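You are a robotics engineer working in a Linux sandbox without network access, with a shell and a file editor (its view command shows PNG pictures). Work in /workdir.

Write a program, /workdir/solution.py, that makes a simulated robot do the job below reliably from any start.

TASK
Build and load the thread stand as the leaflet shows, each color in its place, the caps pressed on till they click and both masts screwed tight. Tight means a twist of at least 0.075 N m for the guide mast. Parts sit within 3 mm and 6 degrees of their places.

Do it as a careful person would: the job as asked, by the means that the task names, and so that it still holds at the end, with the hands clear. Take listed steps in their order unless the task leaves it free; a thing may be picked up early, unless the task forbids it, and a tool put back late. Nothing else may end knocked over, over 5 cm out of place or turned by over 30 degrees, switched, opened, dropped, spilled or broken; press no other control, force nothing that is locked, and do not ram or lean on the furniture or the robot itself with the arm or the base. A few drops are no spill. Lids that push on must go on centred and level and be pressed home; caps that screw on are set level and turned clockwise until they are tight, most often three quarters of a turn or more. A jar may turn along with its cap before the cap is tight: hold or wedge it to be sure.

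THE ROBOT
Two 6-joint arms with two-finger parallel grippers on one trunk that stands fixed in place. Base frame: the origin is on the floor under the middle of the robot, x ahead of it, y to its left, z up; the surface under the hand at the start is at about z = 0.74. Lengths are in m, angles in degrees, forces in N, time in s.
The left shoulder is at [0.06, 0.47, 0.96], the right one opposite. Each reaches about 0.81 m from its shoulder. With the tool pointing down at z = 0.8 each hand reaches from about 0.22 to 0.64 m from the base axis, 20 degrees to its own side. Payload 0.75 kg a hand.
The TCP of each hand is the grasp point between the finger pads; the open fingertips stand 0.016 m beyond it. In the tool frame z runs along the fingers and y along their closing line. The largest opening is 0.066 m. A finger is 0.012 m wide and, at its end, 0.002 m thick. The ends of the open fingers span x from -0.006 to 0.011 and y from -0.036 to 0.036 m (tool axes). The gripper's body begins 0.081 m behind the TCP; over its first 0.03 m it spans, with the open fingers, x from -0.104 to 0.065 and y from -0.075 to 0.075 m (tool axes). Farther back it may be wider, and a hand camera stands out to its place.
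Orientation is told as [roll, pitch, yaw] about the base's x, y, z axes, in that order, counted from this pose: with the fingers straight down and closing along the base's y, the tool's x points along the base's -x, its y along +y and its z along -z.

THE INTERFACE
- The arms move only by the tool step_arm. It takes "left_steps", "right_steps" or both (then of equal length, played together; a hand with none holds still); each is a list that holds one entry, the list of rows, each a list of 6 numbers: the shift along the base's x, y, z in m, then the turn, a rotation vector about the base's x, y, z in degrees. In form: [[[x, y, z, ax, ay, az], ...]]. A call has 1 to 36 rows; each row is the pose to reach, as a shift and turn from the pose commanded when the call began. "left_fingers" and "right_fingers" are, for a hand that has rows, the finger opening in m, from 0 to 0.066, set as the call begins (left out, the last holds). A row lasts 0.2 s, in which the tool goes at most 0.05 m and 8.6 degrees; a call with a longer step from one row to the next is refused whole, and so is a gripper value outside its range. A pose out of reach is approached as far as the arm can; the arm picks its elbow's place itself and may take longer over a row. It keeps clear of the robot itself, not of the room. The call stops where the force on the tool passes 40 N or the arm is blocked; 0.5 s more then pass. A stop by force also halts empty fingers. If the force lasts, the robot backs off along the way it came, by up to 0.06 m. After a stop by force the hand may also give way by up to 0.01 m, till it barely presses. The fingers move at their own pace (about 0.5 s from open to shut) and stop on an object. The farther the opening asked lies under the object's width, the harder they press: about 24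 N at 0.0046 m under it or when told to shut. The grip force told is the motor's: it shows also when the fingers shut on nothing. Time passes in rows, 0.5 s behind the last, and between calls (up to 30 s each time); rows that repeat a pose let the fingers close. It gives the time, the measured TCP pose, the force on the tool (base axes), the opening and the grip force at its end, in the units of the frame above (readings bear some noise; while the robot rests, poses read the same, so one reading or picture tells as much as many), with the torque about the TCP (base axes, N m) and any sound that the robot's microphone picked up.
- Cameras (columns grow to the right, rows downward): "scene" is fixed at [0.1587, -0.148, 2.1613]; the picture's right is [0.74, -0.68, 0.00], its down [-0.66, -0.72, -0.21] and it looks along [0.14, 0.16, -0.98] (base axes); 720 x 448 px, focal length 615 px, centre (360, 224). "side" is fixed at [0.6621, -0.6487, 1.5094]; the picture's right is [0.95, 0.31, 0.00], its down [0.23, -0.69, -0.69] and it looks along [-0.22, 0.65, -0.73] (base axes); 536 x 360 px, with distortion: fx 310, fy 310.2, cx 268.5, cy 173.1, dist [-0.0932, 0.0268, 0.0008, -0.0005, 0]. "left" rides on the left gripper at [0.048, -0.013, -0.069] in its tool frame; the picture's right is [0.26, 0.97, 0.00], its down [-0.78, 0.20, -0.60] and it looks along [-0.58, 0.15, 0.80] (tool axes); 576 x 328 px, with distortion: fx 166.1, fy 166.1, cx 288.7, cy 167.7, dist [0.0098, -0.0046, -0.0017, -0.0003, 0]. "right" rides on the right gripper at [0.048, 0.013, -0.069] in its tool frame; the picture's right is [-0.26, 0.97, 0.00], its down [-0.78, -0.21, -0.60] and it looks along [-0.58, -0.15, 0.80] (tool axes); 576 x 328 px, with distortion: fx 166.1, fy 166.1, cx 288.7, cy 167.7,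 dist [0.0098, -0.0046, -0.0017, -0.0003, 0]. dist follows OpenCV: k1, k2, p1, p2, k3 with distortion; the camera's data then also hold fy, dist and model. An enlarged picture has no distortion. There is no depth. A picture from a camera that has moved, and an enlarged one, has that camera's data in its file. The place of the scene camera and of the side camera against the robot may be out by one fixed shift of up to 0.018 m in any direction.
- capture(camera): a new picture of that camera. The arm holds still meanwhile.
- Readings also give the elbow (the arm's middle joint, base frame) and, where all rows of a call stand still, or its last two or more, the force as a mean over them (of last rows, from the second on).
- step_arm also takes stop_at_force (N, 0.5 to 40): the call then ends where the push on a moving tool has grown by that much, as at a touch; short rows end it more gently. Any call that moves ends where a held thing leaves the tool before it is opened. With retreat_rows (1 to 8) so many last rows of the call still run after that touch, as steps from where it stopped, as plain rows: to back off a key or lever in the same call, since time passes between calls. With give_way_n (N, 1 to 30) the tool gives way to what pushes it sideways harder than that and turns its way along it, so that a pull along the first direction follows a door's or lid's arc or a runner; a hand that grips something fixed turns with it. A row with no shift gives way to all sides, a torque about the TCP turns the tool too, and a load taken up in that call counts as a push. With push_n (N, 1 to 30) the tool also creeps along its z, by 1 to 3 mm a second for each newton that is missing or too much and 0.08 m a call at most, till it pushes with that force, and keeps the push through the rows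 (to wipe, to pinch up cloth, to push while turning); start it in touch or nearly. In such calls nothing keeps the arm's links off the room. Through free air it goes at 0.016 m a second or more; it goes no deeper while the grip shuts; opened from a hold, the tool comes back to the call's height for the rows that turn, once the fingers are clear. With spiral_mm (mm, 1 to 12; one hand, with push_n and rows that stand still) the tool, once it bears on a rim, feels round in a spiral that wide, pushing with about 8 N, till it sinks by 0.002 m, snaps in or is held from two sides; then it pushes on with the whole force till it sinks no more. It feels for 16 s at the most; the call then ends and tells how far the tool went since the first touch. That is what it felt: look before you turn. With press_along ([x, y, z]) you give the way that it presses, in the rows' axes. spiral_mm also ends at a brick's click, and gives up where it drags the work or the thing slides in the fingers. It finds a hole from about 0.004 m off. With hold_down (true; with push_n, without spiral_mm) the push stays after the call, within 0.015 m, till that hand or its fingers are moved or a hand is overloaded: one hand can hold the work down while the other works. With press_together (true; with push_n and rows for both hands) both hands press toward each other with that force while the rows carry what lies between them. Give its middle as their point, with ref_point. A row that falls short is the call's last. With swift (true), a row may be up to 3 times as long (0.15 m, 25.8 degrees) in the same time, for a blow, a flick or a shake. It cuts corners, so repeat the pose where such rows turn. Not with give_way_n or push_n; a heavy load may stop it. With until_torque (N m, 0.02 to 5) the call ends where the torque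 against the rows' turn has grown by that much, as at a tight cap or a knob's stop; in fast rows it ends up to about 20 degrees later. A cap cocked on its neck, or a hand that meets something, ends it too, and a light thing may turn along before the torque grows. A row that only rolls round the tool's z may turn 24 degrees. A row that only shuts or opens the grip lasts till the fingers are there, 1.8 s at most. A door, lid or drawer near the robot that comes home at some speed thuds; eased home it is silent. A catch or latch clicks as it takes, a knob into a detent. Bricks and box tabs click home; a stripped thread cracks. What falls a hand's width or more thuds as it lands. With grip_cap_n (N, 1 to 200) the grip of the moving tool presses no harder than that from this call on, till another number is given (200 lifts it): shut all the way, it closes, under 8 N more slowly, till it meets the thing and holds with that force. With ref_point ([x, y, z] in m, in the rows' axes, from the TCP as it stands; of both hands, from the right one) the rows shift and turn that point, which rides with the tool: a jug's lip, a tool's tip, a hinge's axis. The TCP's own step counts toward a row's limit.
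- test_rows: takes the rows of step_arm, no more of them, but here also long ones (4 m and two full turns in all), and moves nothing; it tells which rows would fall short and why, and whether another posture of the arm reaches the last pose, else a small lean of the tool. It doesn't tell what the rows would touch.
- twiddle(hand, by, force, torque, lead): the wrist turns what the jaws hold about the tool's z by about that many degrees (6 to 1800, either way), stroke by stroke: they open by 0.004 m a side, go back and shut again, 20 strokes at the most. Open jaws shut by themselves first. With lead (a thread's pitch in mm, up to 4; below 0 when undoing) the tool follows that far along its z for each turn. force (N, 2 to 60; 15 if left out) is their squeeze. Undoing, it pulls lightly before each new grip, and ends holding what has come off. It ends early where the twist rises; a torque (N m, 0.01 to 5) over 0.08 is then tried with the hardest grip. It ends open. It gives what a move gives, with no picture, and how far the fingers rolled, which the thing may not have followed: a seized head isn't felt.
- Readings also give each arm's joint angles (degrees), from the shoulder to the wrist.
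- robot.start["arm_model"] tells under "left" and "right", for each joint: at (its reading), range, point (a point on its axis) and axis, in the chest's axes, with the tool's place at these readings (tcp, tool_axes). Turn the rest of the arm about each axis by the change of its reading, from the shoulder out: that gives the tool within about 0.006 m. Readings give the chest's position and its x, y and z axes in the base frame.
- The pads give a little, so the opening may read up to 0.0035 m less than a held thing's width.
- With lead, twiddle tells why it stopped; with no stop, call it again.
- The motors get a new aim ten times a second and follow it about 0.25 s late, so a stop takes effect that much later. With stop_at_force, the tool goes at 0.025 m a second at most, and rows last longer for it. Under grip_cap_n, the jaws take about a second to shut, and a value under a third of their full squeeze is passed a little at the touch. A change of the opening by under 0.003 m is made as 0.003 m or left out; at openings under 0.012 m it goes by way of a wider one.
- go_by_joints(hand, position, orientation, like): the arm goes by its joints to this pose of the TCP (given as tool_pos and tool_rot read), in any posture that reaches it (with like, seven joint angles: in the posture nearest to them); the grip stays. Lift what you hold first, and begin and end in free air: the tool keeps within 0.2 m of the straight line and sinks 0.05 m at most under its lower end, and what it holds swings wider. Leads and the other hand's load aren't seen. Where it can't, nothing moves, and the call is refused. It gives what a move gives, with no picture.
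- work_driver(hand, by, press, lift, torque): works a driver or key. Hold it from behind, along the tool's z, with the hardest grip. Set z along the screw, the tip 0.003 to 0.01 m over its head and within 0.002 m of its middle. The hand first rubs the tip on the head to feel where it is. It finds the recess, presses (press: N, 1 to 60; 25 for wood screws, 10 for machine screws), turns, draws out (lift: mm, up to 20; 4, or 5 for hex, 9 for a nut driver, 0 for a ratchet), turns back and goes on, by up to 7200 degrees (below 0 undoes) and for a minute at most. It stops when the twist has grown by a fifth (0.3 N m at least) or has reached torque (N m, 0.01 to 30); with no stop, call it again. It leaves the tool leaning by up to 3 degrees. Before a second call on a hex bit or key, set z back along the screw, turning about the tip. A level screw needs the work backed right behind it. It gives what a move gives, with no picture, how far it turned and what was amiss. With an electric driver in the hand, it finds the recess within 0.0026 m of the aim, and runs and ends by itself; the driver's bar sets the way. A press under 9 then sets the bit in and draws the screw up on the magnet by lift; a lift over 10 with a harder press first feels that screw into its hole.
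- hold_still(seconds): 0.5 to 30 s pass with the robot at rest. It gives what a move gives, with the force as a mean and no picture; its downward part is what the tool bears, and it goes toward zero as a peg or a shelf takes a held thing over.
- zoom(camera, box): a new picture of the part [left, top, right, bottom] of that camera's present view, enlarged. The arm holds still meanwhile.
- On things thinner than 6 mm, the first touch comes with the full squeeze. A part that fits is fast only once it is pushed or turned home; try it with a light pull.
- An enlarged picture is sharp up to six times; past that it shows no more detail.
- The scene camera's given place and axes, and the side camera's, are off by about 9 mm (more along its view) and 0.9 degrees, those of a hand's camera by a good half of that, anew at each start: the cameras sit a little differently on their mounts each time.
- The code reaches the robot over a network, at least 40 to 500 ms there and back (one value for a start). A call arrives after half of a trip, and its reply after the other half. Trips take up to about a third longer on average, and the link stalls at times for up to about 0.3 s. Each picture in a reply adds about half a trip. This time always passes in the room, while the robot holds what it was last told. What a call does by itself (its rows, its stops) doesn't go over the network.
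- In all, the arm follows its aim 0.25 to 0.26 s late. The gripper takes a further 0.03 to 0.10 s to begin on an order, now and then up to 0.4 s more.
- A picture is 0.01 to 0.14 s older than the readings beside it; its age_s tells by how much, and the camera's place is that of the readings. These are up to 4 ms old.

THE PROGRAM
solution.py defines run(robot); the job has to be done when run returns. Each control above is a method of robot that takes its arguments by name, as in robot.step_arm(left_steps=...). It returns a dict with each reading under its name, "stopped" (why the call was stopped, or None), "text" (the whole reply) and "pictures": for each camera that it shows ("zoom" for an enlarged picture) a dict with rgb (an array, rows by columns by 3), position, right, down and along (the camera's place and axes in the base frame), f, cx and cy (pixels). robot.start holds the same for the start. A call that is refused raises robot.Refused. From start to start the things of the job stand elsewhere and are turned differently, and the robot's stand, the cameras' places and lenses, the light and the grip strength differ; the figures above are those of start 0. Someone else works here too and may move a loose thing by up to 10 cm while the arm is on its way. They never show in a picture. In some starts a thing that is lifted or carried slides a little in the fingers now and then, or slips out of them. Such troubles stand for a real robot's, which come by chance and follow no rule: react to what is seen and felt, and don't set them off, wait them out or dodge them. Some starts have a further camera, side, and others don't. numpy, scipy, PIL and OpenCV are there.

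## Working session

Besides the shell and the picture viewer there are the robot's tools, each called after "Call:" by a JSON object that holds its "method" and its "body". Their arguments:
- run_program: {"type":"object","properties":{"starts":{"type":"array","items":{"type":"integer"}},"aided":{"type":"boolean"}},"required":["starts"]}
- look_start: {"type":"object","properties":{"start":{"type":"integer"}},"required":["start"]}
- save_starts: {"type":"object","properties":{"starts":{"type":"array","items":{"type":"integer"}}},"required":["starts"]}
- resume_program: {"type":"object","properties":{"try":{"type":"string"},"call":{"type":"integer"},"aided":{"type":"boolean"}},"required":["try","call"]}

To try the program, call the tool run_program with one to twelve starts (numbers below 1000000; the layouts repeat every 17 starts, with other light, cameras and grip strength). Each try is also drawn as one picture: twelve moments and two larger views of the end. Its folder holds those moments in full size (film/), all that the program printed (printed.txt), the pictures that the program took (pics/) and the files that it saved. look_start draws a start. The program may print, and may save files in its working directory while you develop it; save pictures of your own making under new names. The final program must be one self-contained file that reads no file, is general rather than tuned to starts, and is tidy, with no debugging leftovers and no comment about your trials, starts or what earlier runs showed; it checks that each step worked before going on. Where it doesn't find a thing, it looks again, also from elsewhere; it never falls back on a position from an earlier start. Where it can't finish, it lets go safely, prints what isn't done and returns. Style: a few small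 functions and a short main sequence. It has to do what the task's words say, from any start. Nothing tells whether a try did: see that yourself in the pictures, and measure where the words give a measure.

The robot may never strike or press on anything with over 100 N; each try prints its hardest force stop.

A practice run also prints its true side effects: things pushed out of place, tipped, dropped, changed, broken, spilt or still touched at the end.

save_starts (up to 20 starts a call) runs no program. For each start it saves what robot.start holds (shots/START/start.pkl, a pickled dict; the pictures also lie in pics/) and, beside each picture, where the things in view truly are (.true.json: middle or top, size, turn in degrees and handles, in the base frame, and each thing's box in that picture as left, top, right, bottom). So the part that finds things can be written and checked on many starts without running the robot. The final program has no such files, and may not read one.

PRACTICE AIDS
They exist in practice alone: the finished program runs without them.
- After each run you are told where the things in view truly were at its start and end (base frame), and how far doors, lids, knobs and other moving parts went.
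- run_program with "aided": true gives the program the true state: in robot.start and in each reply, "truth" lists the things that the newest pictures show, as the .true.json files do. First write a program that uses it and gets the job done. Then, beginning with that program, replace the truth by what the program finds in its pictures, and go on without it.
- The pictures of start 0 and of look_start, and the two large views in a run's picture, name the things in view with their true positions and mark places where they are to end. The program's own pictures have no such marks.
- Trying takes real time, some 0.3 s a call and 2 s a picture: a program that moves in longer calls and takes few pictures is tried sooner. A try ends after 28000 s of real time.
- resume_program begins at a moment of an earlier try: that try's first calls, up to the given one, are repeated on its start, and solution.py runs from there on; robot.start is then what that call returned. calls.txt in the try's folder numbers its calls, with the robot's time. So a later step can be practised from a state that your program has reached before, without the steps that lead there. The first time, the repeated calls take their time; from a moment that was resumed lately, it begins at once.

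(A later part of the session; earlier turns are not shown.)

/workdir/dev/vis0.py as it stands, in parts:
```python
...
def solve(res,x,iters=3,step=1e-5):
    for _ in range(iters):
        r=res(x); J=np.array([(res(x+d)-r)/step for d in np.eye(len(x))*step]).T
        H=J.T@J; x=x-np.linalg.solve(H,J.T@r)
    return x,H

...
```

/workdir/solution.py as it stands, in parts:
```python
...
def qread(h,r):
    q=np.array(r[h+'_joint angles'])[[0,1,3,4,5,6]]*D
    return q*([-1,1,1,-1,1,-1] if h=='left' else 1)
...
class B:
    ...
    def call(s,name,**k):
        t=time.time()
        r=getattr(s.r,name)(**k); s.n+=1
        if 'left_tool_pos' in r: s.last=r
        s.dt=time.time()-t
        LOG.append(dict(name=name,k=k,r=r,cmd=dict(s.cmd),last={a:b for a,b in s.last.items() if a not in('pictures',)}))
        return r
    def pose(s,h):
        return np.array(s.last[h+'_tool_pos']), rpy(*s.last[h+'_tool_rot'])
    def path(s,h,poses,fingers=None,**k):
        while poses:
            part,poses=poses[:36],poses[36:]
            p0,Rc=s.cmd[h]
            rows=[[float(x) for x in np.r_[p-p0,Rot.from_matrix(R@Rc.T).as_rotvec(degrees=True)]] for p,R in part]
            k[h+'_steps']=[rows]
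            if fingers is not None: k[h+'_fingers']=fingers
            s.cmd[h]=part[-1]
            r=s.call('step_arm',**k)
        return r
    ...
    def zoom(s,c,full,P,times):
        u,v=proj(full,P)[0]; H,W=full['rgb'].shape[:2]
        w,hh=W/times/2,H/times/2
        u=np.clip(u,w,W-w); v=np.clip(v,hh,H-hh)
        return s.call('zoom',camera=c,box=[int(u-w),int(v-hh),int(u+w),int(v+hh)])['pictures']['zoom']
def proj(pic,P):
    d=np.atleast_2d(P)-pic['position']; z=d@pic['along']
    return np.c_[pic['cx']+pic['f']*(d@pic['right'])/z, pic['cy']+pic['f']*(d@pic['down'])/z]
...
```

View /tmp/a.png

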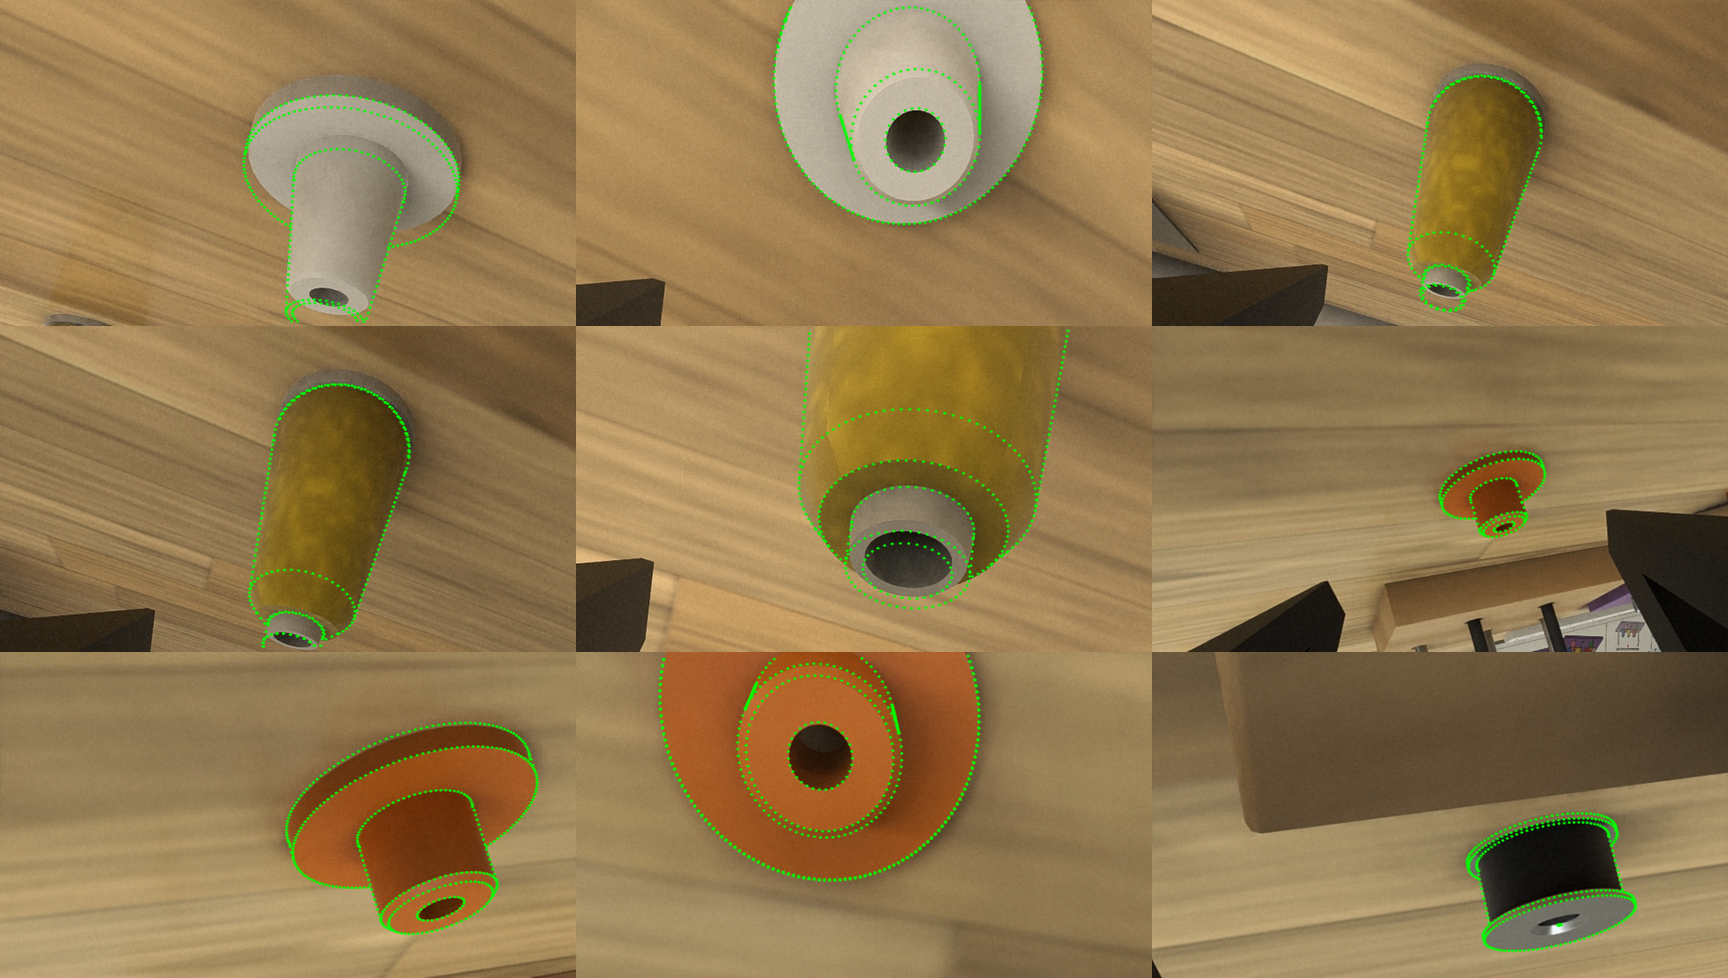

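```bash
mkdir -p /workdir/src; cd /workdir
cat > src/10_geometry.py <<'EOF'
"""Builds and loads the thread stand.

Edge models of the parts are fitted to enlarged pictures. One Kalman filter turns these fits into the
places of all things and into the errors of the arms and cameras; the arms are steered by that estimate.
"""
import cv2
import numpy as np
from scipy.spatial.transform import Rotation

MM, DEG = 0.001, np.pi / 180
TABLE = 0.74
UP = np.array([0.0, 0.0, 1.0])
norm = np.linalg.norm


class Failed(Exception):
    """A step didn't work."""


# ---------------------------------------------------------------- frames and solids

def frame(p=(0, 0, 0), R=np.eye(3)):
    T = np.eye(4)
    T[:3, :3], T[:3, 3] = R, p
    return T


def inv(T):
    return frame(-T[:3, :3].T @ T[:3, 3], T[:3, :3].T)


def put(T, points):
    return np.asarray(points) @ T[:3, :3].T + T[:3, 3]


def turn(vector):
    return cv2.Rodrigues(np.asarray(vector, float))[0]


def twist(x):
    return frame(x[:3], turn(x[3:6]))


def untwist(T):
    return np.r_[T[:3, 3], Rotation.from_matrix(T[:3, :3]).as_rotvec()]


def unit(v):
    return v / (norm(v, axis=-1, keepdims=True) + 1e-12)


def raised(T, height):
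    return frame([0, 0, height]) @ T


def jacobian(f, x, columns=None, step=1e-5):
    value = f(x)
    J = np.zeros((len(value), len(x)))
    for i in range(len(x)) if columns is None else columns:
        nudged = x.copy()
        nudged[i] += step
        J[:, i] = (f(nudged) - value) / step
    return value, J


class Lathe:
    """A solid turned about z, from its (radius, height) profile in mm; rims are further visible circles."""

    def __init__(self, profile, rims=(), at=(0, 0, 0)):
        profile = np.reshape(profile, (-1, 2)) * MM
        self.at = np.array(at) * MM
        self.circles = np.r_[profile, np.reshape(rims, (-1, 2)) * MM]
        bands = np.c_[profile[:-1], profile[1:]]
        self.bands = bands[bands[:, 3] > bands[:, 1]]

    def edges(self, eye, gap):
        """Points and tangents of its circles and of its outline as seen from eye."""
        eye, found = eye - self.at, []
        for r, z in self.circles:
            a = np.linspace(0, 2 * np.pi, max(10, int(2 * np.pi * r / gap)), endpoint=False)
            found.append(np.c_[r * np.cos(a), r * np.sin(a), z + 0 * a, -np.sin(a), np.cos(a), 0 * a])
        for r0, z0, r1, z1 in self.bands:
            cos = (r0 + (r1 - r0) / (z1 - z0) * (eye[2] - z0)) / (norm(eye[:2]) + 1e-9)
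            if abs(cos) < 1 and z1 - z0 > 0.7 * gap:
                for a in np.arctan2(eye[1], eye[0]) + np.arccos(cos) * np.array([1, -1]):
                    out = np.array([np.cos(a), np.sin(a), 0])
                    found.append(along(r0 * out + z0 * UP, r1 * out + z1 * UP, gap))
        return np.vstack(found) + np.r_[self.at, 0, 0, 0]

    def hides(self, eye, points, grow):
        """Which of the points lie behind it."""
        d, p = eye - points + 1e-9, points - self.at
        r0, z0, r1, z1 = self.bands.T[:, :, None]
        ta, tb = (z0 - grow - p[:, 2]) / d[:, 2], (z1 + grow - p[:, 2]) / d[:, 2]
        first, last = np.maximum(np.minimum(ta, tb), 0), np.minimum(np.maximum(ta, tb), 1)
        slope = (r1 - r0) / (z1 - z0)
        r, dr = r0 + grow + slope * (p[:, 2] - z0), slope * d[:, 2]
        a = d[:, 0] ** 2 + d[:, 1] ** 2 - dr ** 2
        b = p[:, 0] * d[:, 0] + p[:, 1] * d[:, 1] - r * dr
        c = p[:, 0] ** 2 + p[:, 1] ** 2 - r ** 2
        nearest = np.clip(-b / np.maximum(a, 1e-12), first, np.maximum(first, last))
        inside = np.min([a * t * t + 2 * b * t + c for t in (first, last, nearest)], 0) < 0
        return ((first < last) & inside).any(0)

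    def distance(self, points):
        p = points - self.at
        r0, z0, r1, z1 = self.bands.T[:, :, None]
        z = np.clip(p[:, 2], z0, z1)
        out = np.hypot(p[:, 0], p[:, 1]) - r0 - (r1 - r0) * (z - z0) / (z1 - z0)
        return np.hypot(np.maximum(out, 0), p[:, 2] - z).min(0, initial=1.0)

    def surface(self, gap):
        rings = [np.zeros((0, 3))]
        for r0, z0, r1, z1 in self.bands:
            a = np.linspace(0, 2 * np.pi, max(6, int(2 * np.pi * r0 / gap)), endpoint=False)
            for t in np.linspace(0, 1, 2 + int((z1 - z0) / gap)):
                r = r0 + t * (r1 - r0)
                rings.append(np.c_[r * np.cos(a), r * np.sin(a), z0 + t * (z1 - z0) + 0 * a])
        return np.vstack(rings) + self.at


class Wedge:
    """A solid between two upright rectangles (x0, x1, y0, y1, z) in mm."""

    def __init__(self, low, high):
        self.corners = np.array([[[[x, y, e[4]] for x in e[:2]] for y in e[2:4]] for e in (low, high)]) * MM
        faces = [np.take(self.corners, side, axis) for axis in range(3) for side in range(2)]
        normals = unit(np.array([np.cross(f[1, 1] - f[0, 0], f[1, 0] - f[0, 1]) for f in faces]))
        middles = np.array([f.mean((0, 1)) for f in faces])
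        self.normals = normals * np.sign(((middles - middles.mean(0)) * normals).sum(1))[:, None]
        self.offsets = (self.normals * middles).sum(1)

    def edges(self, eye, gap):
        ends = [np.moveaxis(self.corners, axis, 2).reshape(4, 2, 3) for axis in range(3)]
        return np.vstack([along(a, b, 1.5 * gap) for a, b in np.vstack(ends)])

    def hides(self, eye, points, grow):
        rate = (eye - points) @ self.normals.T + 1e-12
        t = (self.offsets + grow - points @ self.normals.T) / rate
        return np.where(rate < 0, t, 0).max(1, initial=0) < np.where(rate > 0, t, 1).min(1, initial=1)

    def distance(self, points):
        return norm(np.maximum(points @ self.normals.T - self.offsets, 0), axis=1)

    def surface(self, gap):
        grid = self.corners
        for axis in range(3):
            a, b = np.split(grid, 2, axis)
            steps = np.linspace(0, 1, 2 + int(norm(b - a, axis=-1).max() / gap))
            grid = np.concatenate([a + t * (b - a) for t in steps], axis)
        shell = np.ones(grid.shape[:3], bool)
        shell[1:-1, 1:-1, 1:-1] = False
        return grid[shell]


def box(x0, x1, y0, y1, z0, z1):
    return Wedge((x0, x1, y0, y1, z0), (x0, x1, y0, y1, z1))


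def along(a, b, gap):
    n = max(1, int(norm(b - a) / gap + 0.3))
    return np.c_[a + np.outer((np.arange(n) + 0.5) / n, b - a), np.tile(unit(b - a), (n, 1))]


class Shape:
    """A union of solids."""

    def __init__(self, *solids):
        self.solids = solids
        self.points = np.vstack([s.surface(9 * MM) for s in solids])
        self.middle = (self.points.min(0) + self.points.max(0)) / 2
        self.radius = norm(self.points - self.middle, axis=1).max()

    def hides(self, eye, points, grow=-0.15 * MM):
        return np.any([s.hides(eye, points, grow) for s in self.solids], 0)

    def edges(self, eye, gap):
        found = np.vstack([s.edges(eye, gap) for s in self.solids])
        found = found[~self.hides(eye, found[:, :3])]
        return found[:, :3], found[:, 3:]

    def distance(self, points):
        return np.min([s.distance(points) for s in self.solids], 0)

EOF
cat > src/20_parts.py <<'EOF'

# ---------------------------------------------------------------- the parts, each with its origin under its middle

BASE_TOP = 20
CONE_HOLES = [(35, 70), (35, 0), (35, -70)]
SPOOL_HOLES = [(-35, 70), (-35, -70)]
MAST_STUDS = [(35, 128), (35, -128)]
BOBBIN_STUD = (-35, 0)
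BLOCK_HOLES = {'cone pin': [(25, 50), (25, 0), (25, -50)], 'spool pin': [(-25, 25), (-25, -25)]}

SHAPES = {
    'base': Shape(box(-70, 70, -150, 150, 0, BASE_TOP),
                  *[Lathe([], [(5.3, BASE_TOP)], (x, y, 0)) for x, y in CONE_HOLES + SPOOL_HOLES],
                  *[Lathe([(3.3, 0), (3.3, 17)], at=(x, y, BASE_TOP)) for x, y in MAST_STUDS],
                  Lathe([(2.8, 0), (2.8, 14)], at=(*BOBBIN_STUD, BASE_TOP))),
    'block': Shape(box(-50, 50, -75, 75, 0, 25),
                   *[Lathe([], [(5.5, 25)], (x, y, 0)) for holes in BLOCK_HOLES.values() for x, y in holes]),
    'cone pin': Shape(Lathe([(3.2, 0), (4, 1), (4, 89), (3.2, 90)])),
    'spool pin': Shape(Lathe([(3.2, 0), (4, 1), (4, 65), (3, 65), (3, 75), (2, 76)])),
    'seat': Shape(Lathe([(23, 0), (23, 4), (12.3, 4), (8.7, 32)], [(4.4, 32)])),
    'cone': Shape(Lathe([(20.5, 0), (20.5, 4), (14.5, 61), (11.5, 66), (7.4, 66), (7.4, 70)], [(5.3, 70)])),
    'reel': Shape(Lathe([(16, 0), (16, 2.5), (15, 2.5), (15, 47.5), (16, 47.5), (16, 50)], [(5, 50)])),
    'cap': Shape(Lathe([(16, 0), (16, 3), (7.5, 3), (7.5, 14.2), (6.7, 15)], [(3.1, 15)])),
    'bobbin': Shape(Lathe([(10.25, 0), (10.25, 0.8), (9.2, 0.8), (9.2, 11.2), (10.25, 11.2), (10.25, 12)], [(3.6, 12)])),
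    'mast': Shape(Lathe([(16, 0), (16, 14), (7, 20), (7, 160), (4, 160), (4, 174)])),
    'guide': Shape(box(-11, 11, -142, 142, 0, 9), *[Lathe([], [(4.6, 9)], (0, y, 0)) for _, y in MAST_STUDS],
                   *[Lathe([], [(2.8, 9)], (0, y, 0)) for y in (-70, -35, 0, 35, 70)]),
}

OPEN = 0.066
PALM = [box(-22, 22, -75, 75, -101, -74), box(-42, 14, -27, 27, -150, -100), box(-30, 30, -40, 40, -215, -140),
        box(-160, -40, -26, 26, -138, -82), box(20, 65, -28, 28, -97, -68)]


def fingers(width, sides=(1, -1)):
    """The solids of the fingers at this opening, in the tool's frame."""
    half = width / MM / 2
    cuts = [(-22, 22, 7.5, 27, -76), (-29, 28, 7, 27, -53), (-23, 26, 5.5, 27, -38), (-2.5, 8.5, 0, 2, 16)]
    return [Wedge(*[(x0, x1, s * (half + y0), s * (half + y1), z) for x0, x1, y0, y1, z in pair])
            for s in sides for pair in zip(cuts, cuts[1:])]

EOF
cat > src/30_kinematics.py <<'EOF'

# ---------------------------------------------------------------- kinematics

SIDE = {'left': 1, 'right': -1}
OTHER = {'left': 'right', 'right': 'left'}
SHOULDER = {hand: np.array([0.06, 0.47 * side, 0.96]) for hand, side in SIDE.items()}
UPPER, FOREARM, WRIST = np.array([0.06, 0, 0.3]), 0.3, 0.1997
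FLANGE = np.array([[0, 0, 1.0], [0, 1, 0], [-1, 0, 0]])
DOWN = np.diag([-1.0, 1, -1])
LIMITS = np.array([[-170, 170], [-95, 65], [24, 165], [-150, 150], [-95, 118], [-168, 168]]) * DEG

# An arm's errors: joint zeros, their passing changes, the shoulder's place, link lengths, the camera's seat.
ZEROS, DRIFT, STAND, LINKS, SEAT = slice(0, 6), slice(6, 12), slice(12, 18), slice(18, 20), slice(20, 26)
DRIFT_SPREAD = np.array([0.04, 0.05, 0.06, 0.15, 0.15, 0.15]) * DEG
ARM_SPREAD = np.r_[np.array([1, 1, 1.2, 3, 3, 3]) * DEG, DRIFT_SPREAD, [8 * MM] * 3, [0.3 * DEG] * 3,
                   [1.5 * MM] * 2, [4 * MM] * 3, [0.5 * DEG] * 3]
NO_ERRORS = np.zeros(len(ARM_SPREAD))


def about(axis, angle):
    return turn(np.eye(3)[axis] * angle)


def links(hand, q, errors=NO_ERRORS):
    """Elbow, wrist and tool pose at the joint readings q."""
    q = q + errors[ZEROS] + errors[DRIFT]
    R = turn(errors[STAND][3:]) @ about(2, q[0]) @ about(1, q[1])
    elbow = SHOULDER[hand] + errors[STAND][:3] + R @ (UPPER + errors[LINKS][0] * UP)
    R = R @ about(1, q[2] - np.pi / 2)
    wrist = elbow + R[:, 0] * (FOREARM + errors[LINKS][1])
    R = R @ about(0, q[3]) @ about(1, q[4]) @ about(0, q[5]) @ FLANGE
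    return elbow, wrist, frame(wrist + WRIST * R[:, 2], R)


def forward(hand, q, errors=NO_ERRORS):
    return links(hand, q, errors)[2]


def backward(hand, T, like=np.zeros(6)):
    """The joints of the ideal arm for a tool pose, with the wrist nearest to like; stretched if out of reach."""
    w = T[:3, 3] - WRIST * T[:3, 2] - SHOULDER[hand]
    upper, crank = norm(UPPER), np.arctan2(UPPER[0], UPPER[2])
    bend = np.arccos(np.clip((w @ w - upper ** 2 - FOREARM ** 2) / (2 * upper * FOREARM), -1, 1))
    waist = np.arctan2(w[1], w[0])
    lean = np.arctan2(norm(w[:2]), w[2]) - np.arctan2(FOREARM * np.sin(bend), upper + FOREARM * np.cos(bend))
    M = (about(2, waist) @ about(1, lean + bend - np.pi / 2)).T @ T[:3, :3] @ FLANGE.T
    s = 1 if np.cos(np.arctan2(M[1, 0], -M[2, 0]) - like[3]) > 0 else -1
    return np.array([waist, lean - crank, bend + crank, np.arctan2(s * M[1, 0], -s * M[2, 0]),
                     s * np.arccos(np.clip(M[0, 0], -1, 1)), np.arctan2(s * M[0, 1], s * M[0, 2])])


def joint_room(q):
    return min((q - LIMITS[:, 0]).min(), (LIMITS[:, 1] - q).min())


def leaning(heading, tilt):
    """The tool's axes when it leans by tilt from straight down toward the heading."""
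    return about(2, heading) @ about(1, -tilt) @ DOWN


def bearing(hand, p):
    return np.arctan2(p[1] - SHOULDER[hand][1], p[0] - SHOULDER[hand][0])

EOF
cat > src/40_vision.py <<'EOF'

# ---------------------------------------------------------------- pictures

def camera_pose(picture):
    U, _, V = np.linalg.svd(np.c_[picture['right'], picture['down'], picture['along']])
    return frame(picture['position'], U @ V)


class View:
    """A picture without distortion; poses given to it are in the camera's frame."""

    def __init__(self, camera, picture):
        self.camera, self.f = camera, picture['f']
        self.centre = np.array([picture['cx'], picture['cy']]) - 0.5
        self.rgb = picture['rgb']
        self.lab = cv2.cvtColor(self.rgb.astype(np.float32) / 255, cv2.COLOR_RGB2Lab)
        self.size = np.array(self.rgb.shape[1::-1])
        self.tensors = {}

    def pixels(self, points):
        return self.centre + self.f * points[..., :2] / np.maximum(points[..., 2:], 1e-3)

    def shows(self, uv):
        return (uv > 3).all(-1) & (uv < self.size - 4).all(-1)

    def contrast(self, uv, normals, blur):
        """The step in colour across the normals (n, 2) at the pixels uv (n, k, 2)."""
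        if blur not in self.tensors:
            self.tensors[blur] = edge_tensor(self.lab, blur)
        xx, xy, yy = np.moveaxis(cv2.remap(self.tensors[blur], uv.astype(np.float32), None, cv2.INTER_LINEAR), 2, 0)
        nx, ny = normals[:, :1], normals[:, 1:]
        across = xx * nx * nx + 2 * xy * nx * ny + yy * ny * ny
        return np.sqrt(np.maximum(3 * across - 2 * (xx + yy), 0))

    def outline(self, shape, C, hiders=(), gap=4):
        """The shape's visible edge points, with their pixels and normals."""
        eye = inv(C)[:3, 3]
        points, tangents = shape.edges(eye, gap * norm(eye - shape.middle) / self.f)
        seen = put(C, points)
        uv = self.pixels(seen)
        keep = (seen[:, 2] > 0.01) & self.shows(uv)
        for other, pose, grow in hiders:
            back = inv(pose)
            keep[keep] = ~other.hides(back[:3, 3], put(back, seen[keep]), grow)
        way = unit(self.pixels(put(C, points + 1e-4 * tangents)) - uv)
        return points[keep], uv[keep], np.c_[-way[:, 1], way[:, 0]][keep]

    def match(self, uv, normals, reach, blur):
        """The nearest clear edge along each normal, and a weight for it."""
        k = np.arange(-int(2 * reach) - 1, int(2 * reach) + 2) / 2
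        e = self.contrast(uv[:, None] + k[:, None] * normals[:, None], normals, blur)
        inner = e[:, 1:-1]
        merit = np.minimum(inner, 10 + 0.2 * inner) * np.exp(-(k[1:-1] / reach) ** 2)
        merit *= (inner > e[:, :-2]) & (inner >= e[:, 2:])
        i, j = np.arange(len(uv)), merit.argmax(1) + 1
        a, b, c = e[i, j - 1], e[i, j], e[i, j + 1]
        found = merit.max(1) > 0
        offset = np.where(found, k[j] + 0.25 * (a - c) / np.minimum(a - 2 * b + c, -1e-6), 0)
        return uv + offset[:, None] * normals, found * np.clip((b - 1.5) / 5, 0, 1)

    def slide(self, uv, normals, spread):
        """The most likely shifts of a whole outline whose place has this covariance in pixels."""
        reach = np.minimum(3.5 * np.sqrt(np.diag(spread)) + 2, 130)
        blur = 1.0 if reach.max() < 14 else 1.5 if reach.max() < 35 else 2.5
        shifts = np.stack(np.meshgrid(*[np.arange(-int(r / blur), int(r / blur) + 1) * blur for r in reach]), -1)
        flat, few = shifts.reshape(-1, 2), slice(None, None, 1 + len(uv) // 200)
        merit = np.minimum(self.contrast(uv[few, None] + flat, normals[few], blur), 10).mean(0)
        merit *= np.exp(-0.015 * (flat @ np.linalg.inv(spread + np.eye(2)) * flat).sum(1))
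        merit = merit.reshape(shifts.shape[:2]).astype(np.float32)
        peaks = (merit == cv2.dilate(merit, np.ones((5, 5)))) & (merit >= 0.8 * merit.max())
        return shifts[peaks][np.argsort(-merit[peaks])[:3]]


def edge_tensor(lab, blur):
    smooth = cv2.GaussianBlur(lab, (0, 0), blur) * np.float32([1, 1.5, 1.5]) * (blur / 13)
    gx, gy = cv2.Scharr(smooth, -1, 1, 0), cv2.Scharr(smooth, -1, 0, 1)
    return np.dstack([(gx * gx).sum(2), (gx * gy).sum(2), (gy * gy).sum(2)])


def pixel_slopes(view, C, points):
    """How the points' pixels move with a small twist of their frame: (n, 2, 6)."""
    seen = put(C, points)
    moves = np.stack([np.broadcast_to(a, points.shape) for a in np.eye(3)] + [np.cross(a, points) for a in np.eye(3)], 1)
    moves = moves @ C[:3, :3].T
    slopes = (moves[..., :2] - moves[..., 2:] * (seen[:, :2] / seen[:, 2:])[:, None]) * view.f / seen[:, None, 2:]
    return slopes.transpose(0, 2, 1)


def refine(view, shape, C, prior, x, hiders, reaches):
    """Pulls the pose C @ twist(x) onto the edges. Gives x, the picture's information and the share that fits."""
    for reach in reaches:
        points, uv, normals = view.outline(shape, C @ twist(x), hiders)
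        if len(points) < 12:
            return x, np.zeros((6, 6)), 0.0
        edge, weight = view.match(uv, normals, reach, 1.5 if reach > 4 else 1.0)
        J = (pixel_slopes(view, C @ twist(x), points) * normals[:, :, None]).sum(1)
        off, step = ((edge - uv) * normals).sum(1), np.zeros(6)
        for scale in (0.7, 0.4, 0.3, 0.3):
            w = weight / (1 + ((off - J @ step) / (scale * reach)) ** 2)
            H = J.T @ (J * w[:, None])
            step = np.linalg.solve(H + prior, J.T @ (w * off) - prior @ x)
        x = untwist(twist(x) @ twist(step))
    return x, H, np.mean(weight * (abs(off - J @ step) < 1))


def fit(view, shape, C, spread, hiders=()):
    """Fits a shape that is expected at the pose C with this covariance; as refine, but searches first."""
    points, uv, normals = view.outline(shape, C, hiders)
    if len(points) < 12:
        return np.zeros(6), np.zeros((6, 6)), 0.0
    slopes = pixel_slopes(view, C, points)
    J, prior = slopes.mean(0), np.linalg.inv(spread)
    gain = spread @ J.T @ np.linalg.inv(J @ spread @ J.T + 0.1 * np.eye(2))
    rest = np.sqrt(np.einsum('nai,ij,naj->n', slopes, spread - gain @ J @ spread, slopes).mean())
    reaches = [r for r in (12, 8, 5) if r < 2.5 * rest] + [3, 2.5, 2, 2]
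    fits = [refine(view, shape, C, prior, gain @ shift, hiders, reaches)
            for shift in view.slide(uv, normals, J @ spread @ J.T)]
    return max(fits, key=lambda f: f[2] * np.exp(-0.01 * f[0] @ prior @ f[0]))

EOF
cat > src/50_world.py <<'EOF'

# ---------------------------------------------------------------- the estimate of arms, cameras and things

def spread(flat, height, tilt, yaw=0.01):
    """Standard deviations of a pose, from mm and degrees."""
    return np.r_[np.array([flat, flat, height]) * MM, np.array([tilt, tilt, yaw]) * DEG]


class Thing:
    def __init__(self, kind, pose, at, colour=None):
        self.kind, self.pose, self.at, self.colour = kind, pose, at, colour
        self.shape = SHAPES.get(kind)
        self.hand = None
        self.done = False

    def __str__(self):
        return f'{self.colour} {self.kind}' if self.colour else self.kind


class World:
    """An extended Kalman filter. A held thing's pose is kept in its tool's frame."""

    def __init__(self, scene_pose):
        self.x, self.P = np.zeros(0), np.zeros((0, 0))
        self.arm = {hand: self.extend(ARM_SPREAD) for hand in SIDE}
        self.scene, self.scene_pose = self.extend(spread(12, 16, 0.9, 0.9)), scene_pose
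        self.q, self.width, self.mount, self.things = {}, {}, {}, []

    def extend(self, deviations):
        at = np.arange(len(deviations)) + len(self.x)
        self.x, self.P = np.pad(self.x, (0, len(at))), np.pad(self.P, (0, len(at)))
        self.P[at, at] = deviations ** 2
        return at

    def add(self, kind, pose, deviations, colour=None):
        self.things.append(Thing(kind, pose, self.extend(deviations), colour))
        return self.things[-1]

    def all(self, kind):
        return [t for t in self.things if t.kind == kind]

    def tool(self, hand, x=None):
        return forward(hand, self.q[hand], (self.x if x is None else x)[self.arm[hand]])

    def camera(self, name, x=None):
        x = self.x if x is None else x
        if name == 'scene':
            return self.scene_pose @ twist(x[self.scene])
        return self.tool(name, x) @ self.mount[name] @ twist(x[self.arm[name]][SEAT])

    def own(self, thing, x=None):
        return thing.pose @ twist((self.x if x is None else x)[thing.at])

    def pose(self, thing, x=None):
        return self.tool(thing.hand, x) @ self.own(thing, x) if thing.hand else self.own(thing, x)

    def columns(self, *items):
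        """The entries of the state that these things and cameras depend on."""
        names = {i.hand if isinstance(i, Thing) else i for i in items} - {None}
        return np.concatenate([self.arm.get(n, self.scene) for n in names] + [i.at for i in items if isinstance(i, Thing)])

    def joints(self, hand, T, like=np.zeros(6)):
        """The joint readings at which the tool truly has the pose T."""
        errors, aim = self.x[self.arm[hand]], T
        for _ in range(4):
            q = backward(hand, aim, like)
            aim = T @ inv(forward(hand, q, errors)) @ forward(hand, q)
        return backward(hand, aim, like)

    def moved(self, hand, q):
        """Takes new joint readings; the passing joint errors fade as the arm moves."""
        keep = np.exp(-abs(q - self.q.get(hand, q)).max() / (25 * DEG))
        at = self.arm[hand][DRIFT]
        self.x[at] *= keep
        self.P[at] *= keep
        self.P[:, at] *= keep
        self.P[at, at] += (1 - keep ** 2) * DRIFT_SPREAD ** 2
        self.q[hand] = q

    def loosen(self, thing, deviations):
        self.P[thing.at, thing.at] += deviations ** 2

    def relate(self, thing, pose_of, items, deviations, hand=None):
        """Gives the thing a new pose that follows from the items, with some more doubt."""
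        pose = pose_of(self.x)
        _, J = jacobian(lambda x: untwist(inv(pose) @ pose_of(x)), self.x, self.columns(*items))
        F = np.eye(len(self.x))
        F[thing.at] = J
        self.P = F @ self.P @ F.T
        thing.pose, thing.hand, self.x[thing.at] = pose, hand, 0
        self.loosen(thing, deviations)

    def update(self, measure, columns, H, h):
        """Takes a measurement of measure(x) in information form: matrix H and vector h."""
        x = self.x
        for _ in range(2):
            value, G = jacobian(measure, x, columns)
            K = self.P @ G.T @ np.linalg.inv(np.eye(len(H)) + H @ G @ self.P @ G.T)
            x = self.x + K @ (h - H @ (value + G @ (self.x - x)))
        P = self.P - K @ H @ G @ self.P
        self.x, self.P = x, (P + P.T) / 2

    def insist(self, measure, items, deviations):
        """Takes the knowledge that measure(x) is about zero."""
        self.update(measure, self.columns(*items), np.diag(np.asarray(deviations) ** -2.0), np.zeros(len(deviations)))

    def hand_shape(self, hand):
        return hand_shape(round(self.width[hand], 3))

    def hiders(self, camera, thing):
        """All that may stand between the camera and the thing."""
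        back = inv(self.camera(camera))
        found = [(t.shape, back @ self.pose(t), 0.5 * MM) for t in self.things if t is not thing]
        for hand in SIDE:
            shape = finger_shape(round(self.width[hand], 3)) if hand == camera else self.hand_shape(hand)
            found.append((shape, back @ self.tool(hand), 1.5 * MM))
        return found

    def expected(self, camera, pose_of, items):
        """A pose in the camera's frame, its covariance, and its deviation as a function of the state."""
        C = inv(self.camera(camera)) @ pose_of(self.x)
        deviation = lambda x: untwist(inv(self.camera(camera, x) @ C) @ pose_of(x))
        _, G = jacobian(deviation, self.x, self.columns(camera, *items))
        return C, G @ self.P @ G.T, deviation

    def observe(self, view, shape, pose_of, items, hiders, least):
        """Fits a shape in the view and, if at least this share of it fits, takes the fit in."""
        C, S, deviation = self.expected(view.camera, pose_of, items)
        ray = put(inv(C), [0, 0, 0]) - shape.middle
        floor = np.diag(spread(0.08, 0.08, 0.1, 0.1) ** 2)
        floor[:3, :3] += np.outer(ray, ray) * 0.003 ** 2
        x, H, share = fit(view, shape, C, S + floor, hiders)
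        surprise = np.sqrt(x @ np.linalg.solve(S + floor, x))
        trace('see', view, shape, C, x, hiders, share, surprise, items)  # DEV
        if share < least:
            return False
        soften = np.linalg.inv(np.eye(6) + H @ floor)
        self.update(deviation, self.columns(view.camera, *items), soften @ H,
                    soften @ (H @ x + np.linalg.solve(S + floor, x)))
        return True

    def see(self, view, thing, least=0.3):
        return self.observe(view, thing.shape, lambda x: self.pose(thing, x), [thing],
                            self.hiders(view.camera, thing), least)


@lru_cache(None)
def finger_shape(width):
    return Shape(*fingers(width))


@lru_cache(None)
def hand_shape(width):
    return Shape(*PALM, *fingers(width))

EOF
sed -i 's/^import cv2$/from functools import lru_cache\n\nimport cv2/' src/10_geometry.py
cat > src/60_robot.py <<'EOF'

# ---------------------------------------------------------------- driving the robot

PLAY = np.array([0.17, 1.1, 0.4, 0.2, 0.25, 0.2]) * DEG   # friction holds a joint this far either side of its rest
SAG = np.array([0, -1.2, -0.35, 0, -0.1, 0]) * DEG        # the mean of command minus reading


class Rig:
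    """The robot together with the estimate of its world."""

    def __init__(self, robot):
        self.robot, start = robot, robot.start
        self.lens = {name: start['pictures'][name] for name in ('scene', 'left', 'right')}
        self.world = World(camera_pose(self.lens['scene']))
        self.slack = {hand: np.zeros(6) for hand in SIDE}
        self.take(start)
        for hand in SIDE:
            self.world.mount[hand] = inv(forward(hand, self.world.q[hand])) @ camera_pose(self.lens[hand])

    def take(self, reply):
        """Takes in the readings of a reply."""
        self.reading = reply
        for hand, side in SIDE.items():
            R = Rotation.from_euler('xyz', reply[hand + '_tool_rot'], degrees=True).as_matrix() @ DOWN
            coarse = np.delete(reply[hand + '_joint angles'], 2) * DEG * [-side, 1, 1, -side, 1, -side]
            self.world.moved(hand, polish(hand, frame(reply[hand + '_tool_pos'], R), coarse))
            self.world.width[hand] = reply[hand + '_width']
        return reply

    def call(self, tool, **arguments):
        try:
            return self.take(getattr(self.robot, tool)(**arguments))
        except self.robot.Refused as refusal:
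            raise Failed(f'{tool} was refused: {refusal}')

    def drive(self, hand, path, width=None, rest=1, pace=1.0, ease=True, **options):
        """Moves through joint readings. With ease the commands are led by what friction will hold back."""
        world, commands = self.world, []
        at, slack = world.q[hand], self.slack[hand]
        for q in path:
            lead = np.where(abs(q - at) > 0.01 * DEG, np.sign(q - at) * PLAY, slack) if ease else slack
            first, last = at + SAG + slack, q + SAG + lead
            if ease and abs(lead - slack).max() > 0.3 * DEG and abs(q - at).max() < 6 * DEG:
                first = at + SAG + lead
                commands.append(first)
            commands += list(np.linspace(first, last, 1 + row_count(hand, first, last, pace))[1:])
            at, slack = q, lead
        commands += commands[-1:] * rest
        if width is not None:
            options[hand + '_fingers'] = float(width)
        while commands:
            batch, commands = commands[:36], commands[36:]
            before = world.q[hand] + SAG + self.slack[hand] if path is not None else before
            path, origin = None, forward(hand, before)
            rows = [row(origin, forward(hand, c)) for c in batch]
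            reply = self.call('step_arm', **{hand + '_steps': [rows]}, **options)
            before = batch[-1]
            self.slack[hand] = np.clip(before - SAG - world.q[hand], -PLAY, PLAY)
            trace('drive', hand, before - SAG - world.q[hand], at - world.q[hand], reply)  # DEV
            if reply['stopped']:
                self.slack[hand] = np.zeros(6)
                break
        return reply

    def picture(self, camera, points=None, margin=0.0):
        """An enlarged picture around points of the world, or the whole view."""
        lens, world = self.lens[camera], self.world
        size = np.array(lens['rgb'].shape[1::-1])
        middle, half = size / 2, size / 2
        if points is not None:
            seen = put(inv(world.camera(camera)), points)
            depth = np.maximum(seen[:, 2:], 0.02)
            uv = np.array([lens['cx'], lens['cy']]) + lens['f'] * seen[:, :2] / depth
            low = np.clip((uv - lens['f'] * margin / depth).min(0), 0, size)
            high = np.clip((uv + lens['f'] * margin / depth).max(0), 0, size)
            half = size / 2 * np.clip(((high - low) / size).max(), 1 / 6, 1)
            middle = np.clip((low + high) / 2, half, size - half)
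        corners = [int(round(v)) for v in np.r_[middle - half, middle + half]]
        picture = self.robot.zoom(camera=camera, box=corners)['pictures']['zoom']
        if camera in SIDE:
            world.moved(camera, polish(camera, camera_pose(picture) @ inv(world.mount[camera]), world.q[camera]))
        return View(camera, picture)


def polish(hand, T, q):
    """The joints near q that give the pose T as read, which is finer than the angles as read."""
    scale = np.r_[[1 / (0.05 * MM)] * 3, [1 / (0.03 * DEG)] * 3]
    for _ in range(2):
        off, J = jacobian(lambda q: scale * untwist(inv(T) @ forward(hand, q)), q)
        q = q - np.linalg.solve(J.T @ J + np.eye(6) / DEG ** 2, J.T @ off)
    return q


def row(origin, T):
    turned = Rotation.from_matrix(T[:3, :3] @ origin[:3, :3].T).as_rotvec(degrees=True)
    return [float(v) for v in np.r_[T[:3, 3] - origin[:3, 3], turned]]


def row_count(hand, a, b, pace):
    poses = [forward(hand, q) for q in np.linspace(a, b, 7)]
    steps = np.array([untwist(inv(p) @ n) for p, n in zip(poses, poses[1:])]) * 6
    most = max(norm(steps[:, :3], axis=1).max() / 0.045, norm(steps[:, 3:], axis=1).max() / (8 * DEG),
               abs(b - a).max() / (10 * DEG))
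    return int(most / pace) + 1

EOF
cat > dev/trace.py <<'EOF'

# ---- dev only
import pickle, time, os, sys, traceback
np.set_printoptions(linewidth=220, suppress=True, precision=2)
TR = dict(n=0, calls=0, t0=time.time(), log=[], verbose=1, pics=0)
def fmt(x): return '[' + ' '.join('%.1f' % v for v in x) + ']'
def trace(kind, *a):
    if kind == 'see':
        view, shape, C, x, hiders, share, surprise, items = a
        TR['n'] += 1
        name = str(items[0]).replace(' ', '_') if items else 'x'
        uv0 = view.outline(shape, C, hiders, 9)[1]; uv = view.outline(shape, C @ twist(x), hiders, 6)[1]
        print('   see %d %s %s f%d n%d share %.2f sur %.1f d%s r%s' % (TR['n'], view.camera, name, view.f, len(uv), share, surprise, fmt(x[:3] / MM), fmt(x[3:] / DEG)))
        if TR.get('draw', 1):
            im = view.rgb.copy()
            for u, col in ((uv0, (255, 0, 0)), (uv, (0, 255, 0))):
                for p in u: cv2.circle(im, tuple(int(c) for c in p * 16), 11, col, -1, cv2.LINE_AA, 4)
            cv2.putText(im, '%d %s %s %.2f' % (TR['n'], view.camera, name, share), (4, 16), 0, .55, (0, 255, 255), 1, cv2.LINE_AA)
            cv2.imwrite(TR.get('dir', '') + 'see_%04d.jpg' % TR['n'], im[..., ::-1], [cv2.IMWRITE_JPEG_QUALITY, 88])
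    elif kind == 'drive':
        hand, slack, err, r = a
        if TR['verbose'] > 1 or r['stopped']:
            print('   drive #%d %s t%.0f slack %s err %s F %s w %.1f %s' % (TR['calls'], hand[0], r['clock'], np.round(slack / DEG, 2), np.round(err / DEG, 2), fmt(r[hand + '_ft_force']), r[hand + '_width'] / MM, r['stopped'] or ''))
    else:
        print('#%d' % TR['calls'], kind, *a)
class Spy:
    "records every call; pictures are kept as png bytes"
    def __init__(s, robot):
        s.robot, s.start, s.Refused = robot, robot.start, robot.Refused
        TR['log'].append(('start', {}, s.pack(robot.start)))
    def pack(s, r):
        r = dict(r)
        r['pictures'] = {k: {**p, 'rgb': cv2.imencode('.jpg', p['rgb'], [cv2.IMWRITE_JPEG_QUALITY, 97, cv2.IMWRITE_JPEG_SAMPLING_FACTOR, cv2.IMWRITE_JPEG_SAMPLING_FACTOR_444])[1]} for k, p in r.get('pictures', {}).items()}
        return r
    def __getattr__(s, name):
        def f(**k):
            r = getattr(s.robot, name)(**k); TR['calls'] += 1
            TR['log'].append((name, k, s.pack(r)))
            if 'truth' in r: TR['truth'] = r['truth']
            return r
        return f
def unpack(r):
    r = dict(r); r['pictures'] = {k: {**p, 'rgb': cv2.imdecode(p['rgb'], 1)} for k, p in r['pictures'].items()}; return r
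def spied(main):
    def run(robot):
        try: main(Spy(robot))
        except Exception: traceback.print_exc(file=sys.stdout)
        finally:
            pickle.dump(TR['log'], open('log.pkl', 'wb')); print('real time %.0f s, cpu %.0f s, calls %d' % (time.time() - TR['t0'], time.process_time(), TR['calls']))
    return run
EOF
cat > dev/build.py <<'EOF'
import sys, glob, re
"build.py [test.py | final]: joins src/*.py into solution.py (and dev/core.py for offline use)"
src = ''.join(open(f).read() for f in sorted(glob.glob('/workdir/src/*.py')))
arg = sys.argv[1] if len(sys.argv) > 1 else None
tr = open('/workdir/dev/trace.py').read()
open('/workdir/dev/core.py', 'w').write(src + tr)
if arg == 'final':
    out = ''.join(l for l in src.splitlines(True) if not l.rstrip().endswith('# DEV')).rstrip() + '\n'
elif arg == 'core':
    sys.exit()
else:
    out = src + tr + (open(arg).read() if arg else '') + '\nrun = spied(run)\n'
compile(out, 'solution.py', 'exec')
open('/workdir/solution.py', 'w').write(out)
print(len(out.splitlines()), 'lines')
EOF
cat > dev/t_collect.py <<'EOF'
def run(robot):
    TR['verbose']=2
    rig=Rig(robot); w=rig.world
    truth=[t for t in robot.start['truth'] if t['name']=='thread stand base'][0]
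    for h,s in SIDE.items():
        for wd in (.066,.03):
            rig.drive(h,[w.q[h]],width=wd,rest=3)
            rig.picture(h,put(w.tool(h),[[0,-wd/2-.01,0],[0,wd/2+.01,0],[0,0,.02]]),.012)
        rig.drive(h,[np.array([-s*90,-35,130,0,85,0])*DEG],width=.066)
    rig.picture('scene')
    for x in (.39,.62):
        for y in (-.52,-.26,0,.26,.52):
            rig.picture('scene',np.array([[x,y,TABLE]]),.155)
    rig.picture('scene',np.array([[.87,truth['centre'][1],.85]]),.17)
    c=np.array(truth['centre'])
    for h,s in SIDE.items():
        for head,tilt,dist,dy in ((0,25,.17,0),(50,20,.15,.05),(-45,20,.15,0),(10,45,.14,0),(-25,0,.12,.09),(35,5,.2,.1)):
            R=leaning(bearing(h,c)+s*head*DEG,tilt*DEG); T=frame(c+[0,s*dy,0]-R@[.0,0,dist],R)
            while joint_room(backward(h,T))<0: T[:3,3]+=.01*unit(SHOULDER[h]-T[:3,3])
            rig.drive(h,[backward(h,T)],rest=2)
            rig.picture(h,c+np.array([[x,y,0] for x in (-.07,.07) for y in (-.15,.15)]),.02)
        rig.drive(h,[np.array([-s*90,-35,130,0,85,0])*DEG])
EOF
python3 dev/build.py dev/t_collect.py
```

```text
743 lines
```

Call:
{"method": "run_program", "body": {"starts": [2], "aided": true}}

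```text
start 2: the program ran to its end; ended at 61 s after 48 calls; force stops 0; side effects: none; picture: runs/010_start2/film.png
truly, at the start (base frame, m): thread stand base middle [0.465, 0.05, 0.759], turned -90.0 degrees; cone pin middle [0.5, -0.17, 0.791], turned -90.0 degrees; cone seat middle [0.321, 0.301, 0.756], turned 116.0 degrees; thread cone middle [0.62, 0.218, 0.775], turned -53.0 degrees; cone pin middle [0.5, -0.22, 0.791], turned -90.0 degrees; cone seat middle [0.418, 0.387, 0.756], turned 137.0 degrees; thread cone middle [0.592, 0.506, 0.775], turned -158.0 degrees; cone pin middle [0.5, -0.27, 0.791], turned -90.0 degrees; cone seat middle [0.407, 0.547, 0.756], turned -123.0 degrees; thread cone middle [0.45, 0.292, 0.775], turned -114.0 degrees; spool pin middle [0.45, -0.195, 0.784], turned -90.0 degrees; thread reel middle [0.318, 0.201, 0.765], turned 161.0 degrees; spool pin middle [0.45, -0.245, 0.784], turned -90.0 degrees; thread reel middle [0.305, 0.106, 0.765], turned 148.0 degrees; wound bobbin middle [0.594, -0.255, 0.746], turned -88.0 degrees; thread guide middle [0.602, -0.007, 0.756], turned -86.0 degrees
truly, at the end (base frame, m): thread stand base middle [0.465, 0.05, 0.759], turned -90.0 degrees; cone pin middle [0.5, -0.17, 0.791], turned -90.0 degrees; cone seat middle [0.321, 0.301, 0.756], turned 116.0 degrees; thread cone middle [0.62, 0.218, 0.775], turned -53.0 degrees; cone pin middle [0.5, -0.22, 0.791], turned -90.0 degrees; cone seat middle [0.418, 0.387, 0.756], turned 137.0 degrees; thread cone middle [0.592, 0.506, 0.775], turned -158.0 degrees; cone pin middle [0.5, -0.27, 0.791], turned -90.0 degrees; cone seat middle [0.407, 0.547, 0.756], turned -123.0 degrees; thread cone middle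 [0.45, 0.292, 0.775], turned -114.0 degrees; spool pin middle [0.45, -0.195, 0.784], turned -90.0 degrees; thread reel middle [0.318, 0.201, 0.765], turned 161.0 degrees; spool pin middle [0.45, -0.245, 0.784], turned -90.0 degrees; thread reel middle [0.305, 0.106, 0.765], turned 148.0 degrees; wound bobbin middle [0.594, -0.255, 0.746], turned -88.0 degrees; thread guide middle [0.602, -0.007, 0.756], turned -86.0 degrees
66.0 
   drive #3 l t3 slack [ 0.    0.05 -0.03  0.    0.02  0.  ] err [-0.    0.02 -0.01  0.    0.03  0.  ] F [-1.4 0.5 -0.7] w 30.0 
   drive #5 l t6 slack [-0.04 -0.22  0.18 -0.2   0.29  0.35] err [ 0.13  0.88 -0.22 -0.2   0.54  0.15] F [0.9 -6.6 4.1] w 66.0 
   drive #6 r t8 slack [ 0.  0. -0. -0.  0.  0.] err [ 0.  0. -0. -0.  0.  0.] F [-1.2 -0.3 -0.9] w 66.0 
   drive #8 r t10 slack [ 0.   -0.02 -0.02  0.14  0.05 -0.01] err [ 0.   -0.02 -0.02  0.14  0.05 -0.01] F [-0.6 -1.1 -0.7] w 30.0 
   drive #10 r t13 slack [-0.16  0.34  0.07  0.31  0.14 -0.74] err [-0.33  1.44 -0.33  0.11  0.39 -0.54] F [0.1 7.6 3.2] w 66.0 
   drive #23 l t18 slack [ 0.61  0.84  0.23 -0.94 -1.22  0.98] err [ 0.44 -0.26  0.63 -0.74 -0.97  1.18] F [-7.4 6.3 1.9] w 66.0 
   drive #25 l t20 slack [-0.2   0.21  0.57 -0.26  0.24  0.02] err [-0.03 -0.89  0.97 -0.46 -0.01  0.22] F [-5.9 9.8 -0.8] w 66.0 
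   drive #27 l t24 slack [-0.14 -0.13  0.84  0.3   0.25 -0.27] err [-0.31 -1.23  1.24  0.5   0.   -0.47] F [-1.7 1.4 2.8] w 66.0 
   drive #29 l t27 slack [-0.49 -2.02  0.62 -4.7  -0.18  4.62] err [-0.32 -0.92  0.22 -4.5   0.07  4.42] F [6.5 -5.8 -4.8] w 66.0 
   drive #31 l t30 slack [ 0.2   0.21  0.73 -0.16 -0.36 -0.33] err [ 0.03 -0.89  1.13 -0.36 -0.61 -0.13] F [-9.2 7.0 -0.6] w 66.0 
   drive #33 l t33 slack [-0.52 -2.43  1.22  0.52 -0.1  -0.96] err [-0.35 -1.33  0.82  0.32 -0.35 -0.76] F [12.1 -9.2 -0.1] w 66.0 
   drive #35 l t36 slack [ 0.28  0.59  0.6  -0.02 -0.03  0.94] err [ 0.45  1.69  0.2   0.18 -0.28  0.74] F [1.3 -7.7 1.3] w 66.0 
   drive #36 r t40 slack [-0.37  0.29  0.2   0.74 -0.34 -0.36] err [-0.2  -0.81  0.6   0.54 -0.09 -0.16] F [-7.4 -8.7 -0.3] w 66.0 
   drive #38 r t43 slack [ 0.16  0.24  0.22 -0.42  0.27  0.3 ] err [-0.01 -0.86  0.62 -0.22  0.02  0.1 ] F [-7.1 -12.1 -0.4] w 66.0 
   drive #40 r t46 slack [-0.02  0.88 -1.12  0.05  1.19  0.14] err [ 0.15 -0.22 -0.72 -0.15  0.94  0.34] F [-15.6 -14.6 -2.7] w 66.0 
   drive #42 r t50 slack [ 0.11 -1.43  0.91 -2.49 -0.6   2.72] err [-0.06 -0.33  0.51 -2.29 -0.35  2.52] F [5.2 8.8 -5.5] w 66.0 
   drive #44 r t54 slack [-0.11  1.79 -2.17  0.18  1.55 -0.12] err [ 0.06  0.69 -1.77 -0.02  1.3   0.08] F [-13.8 -14.8 -1.7] w 66.0 
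   drive #46 r t57 slack [ 0.21 -1.89  1.31  0.24 -0.71  0.17] err [ 0.04 -0.79  0.91  0.44 -0.96 -0.03] F [6.3 7.6 -2.2] w 66.0 
   drive #48 r t61 slack [ 0.59  0.82  1.09  0.29 -0.96  0.12] err [ 0.42  1.92  0.69  0.09 -0.71  0.32] F [1.4 7.0 4.1] w 66.0 
real time 49 s, cpu 1 s, calls 48
```

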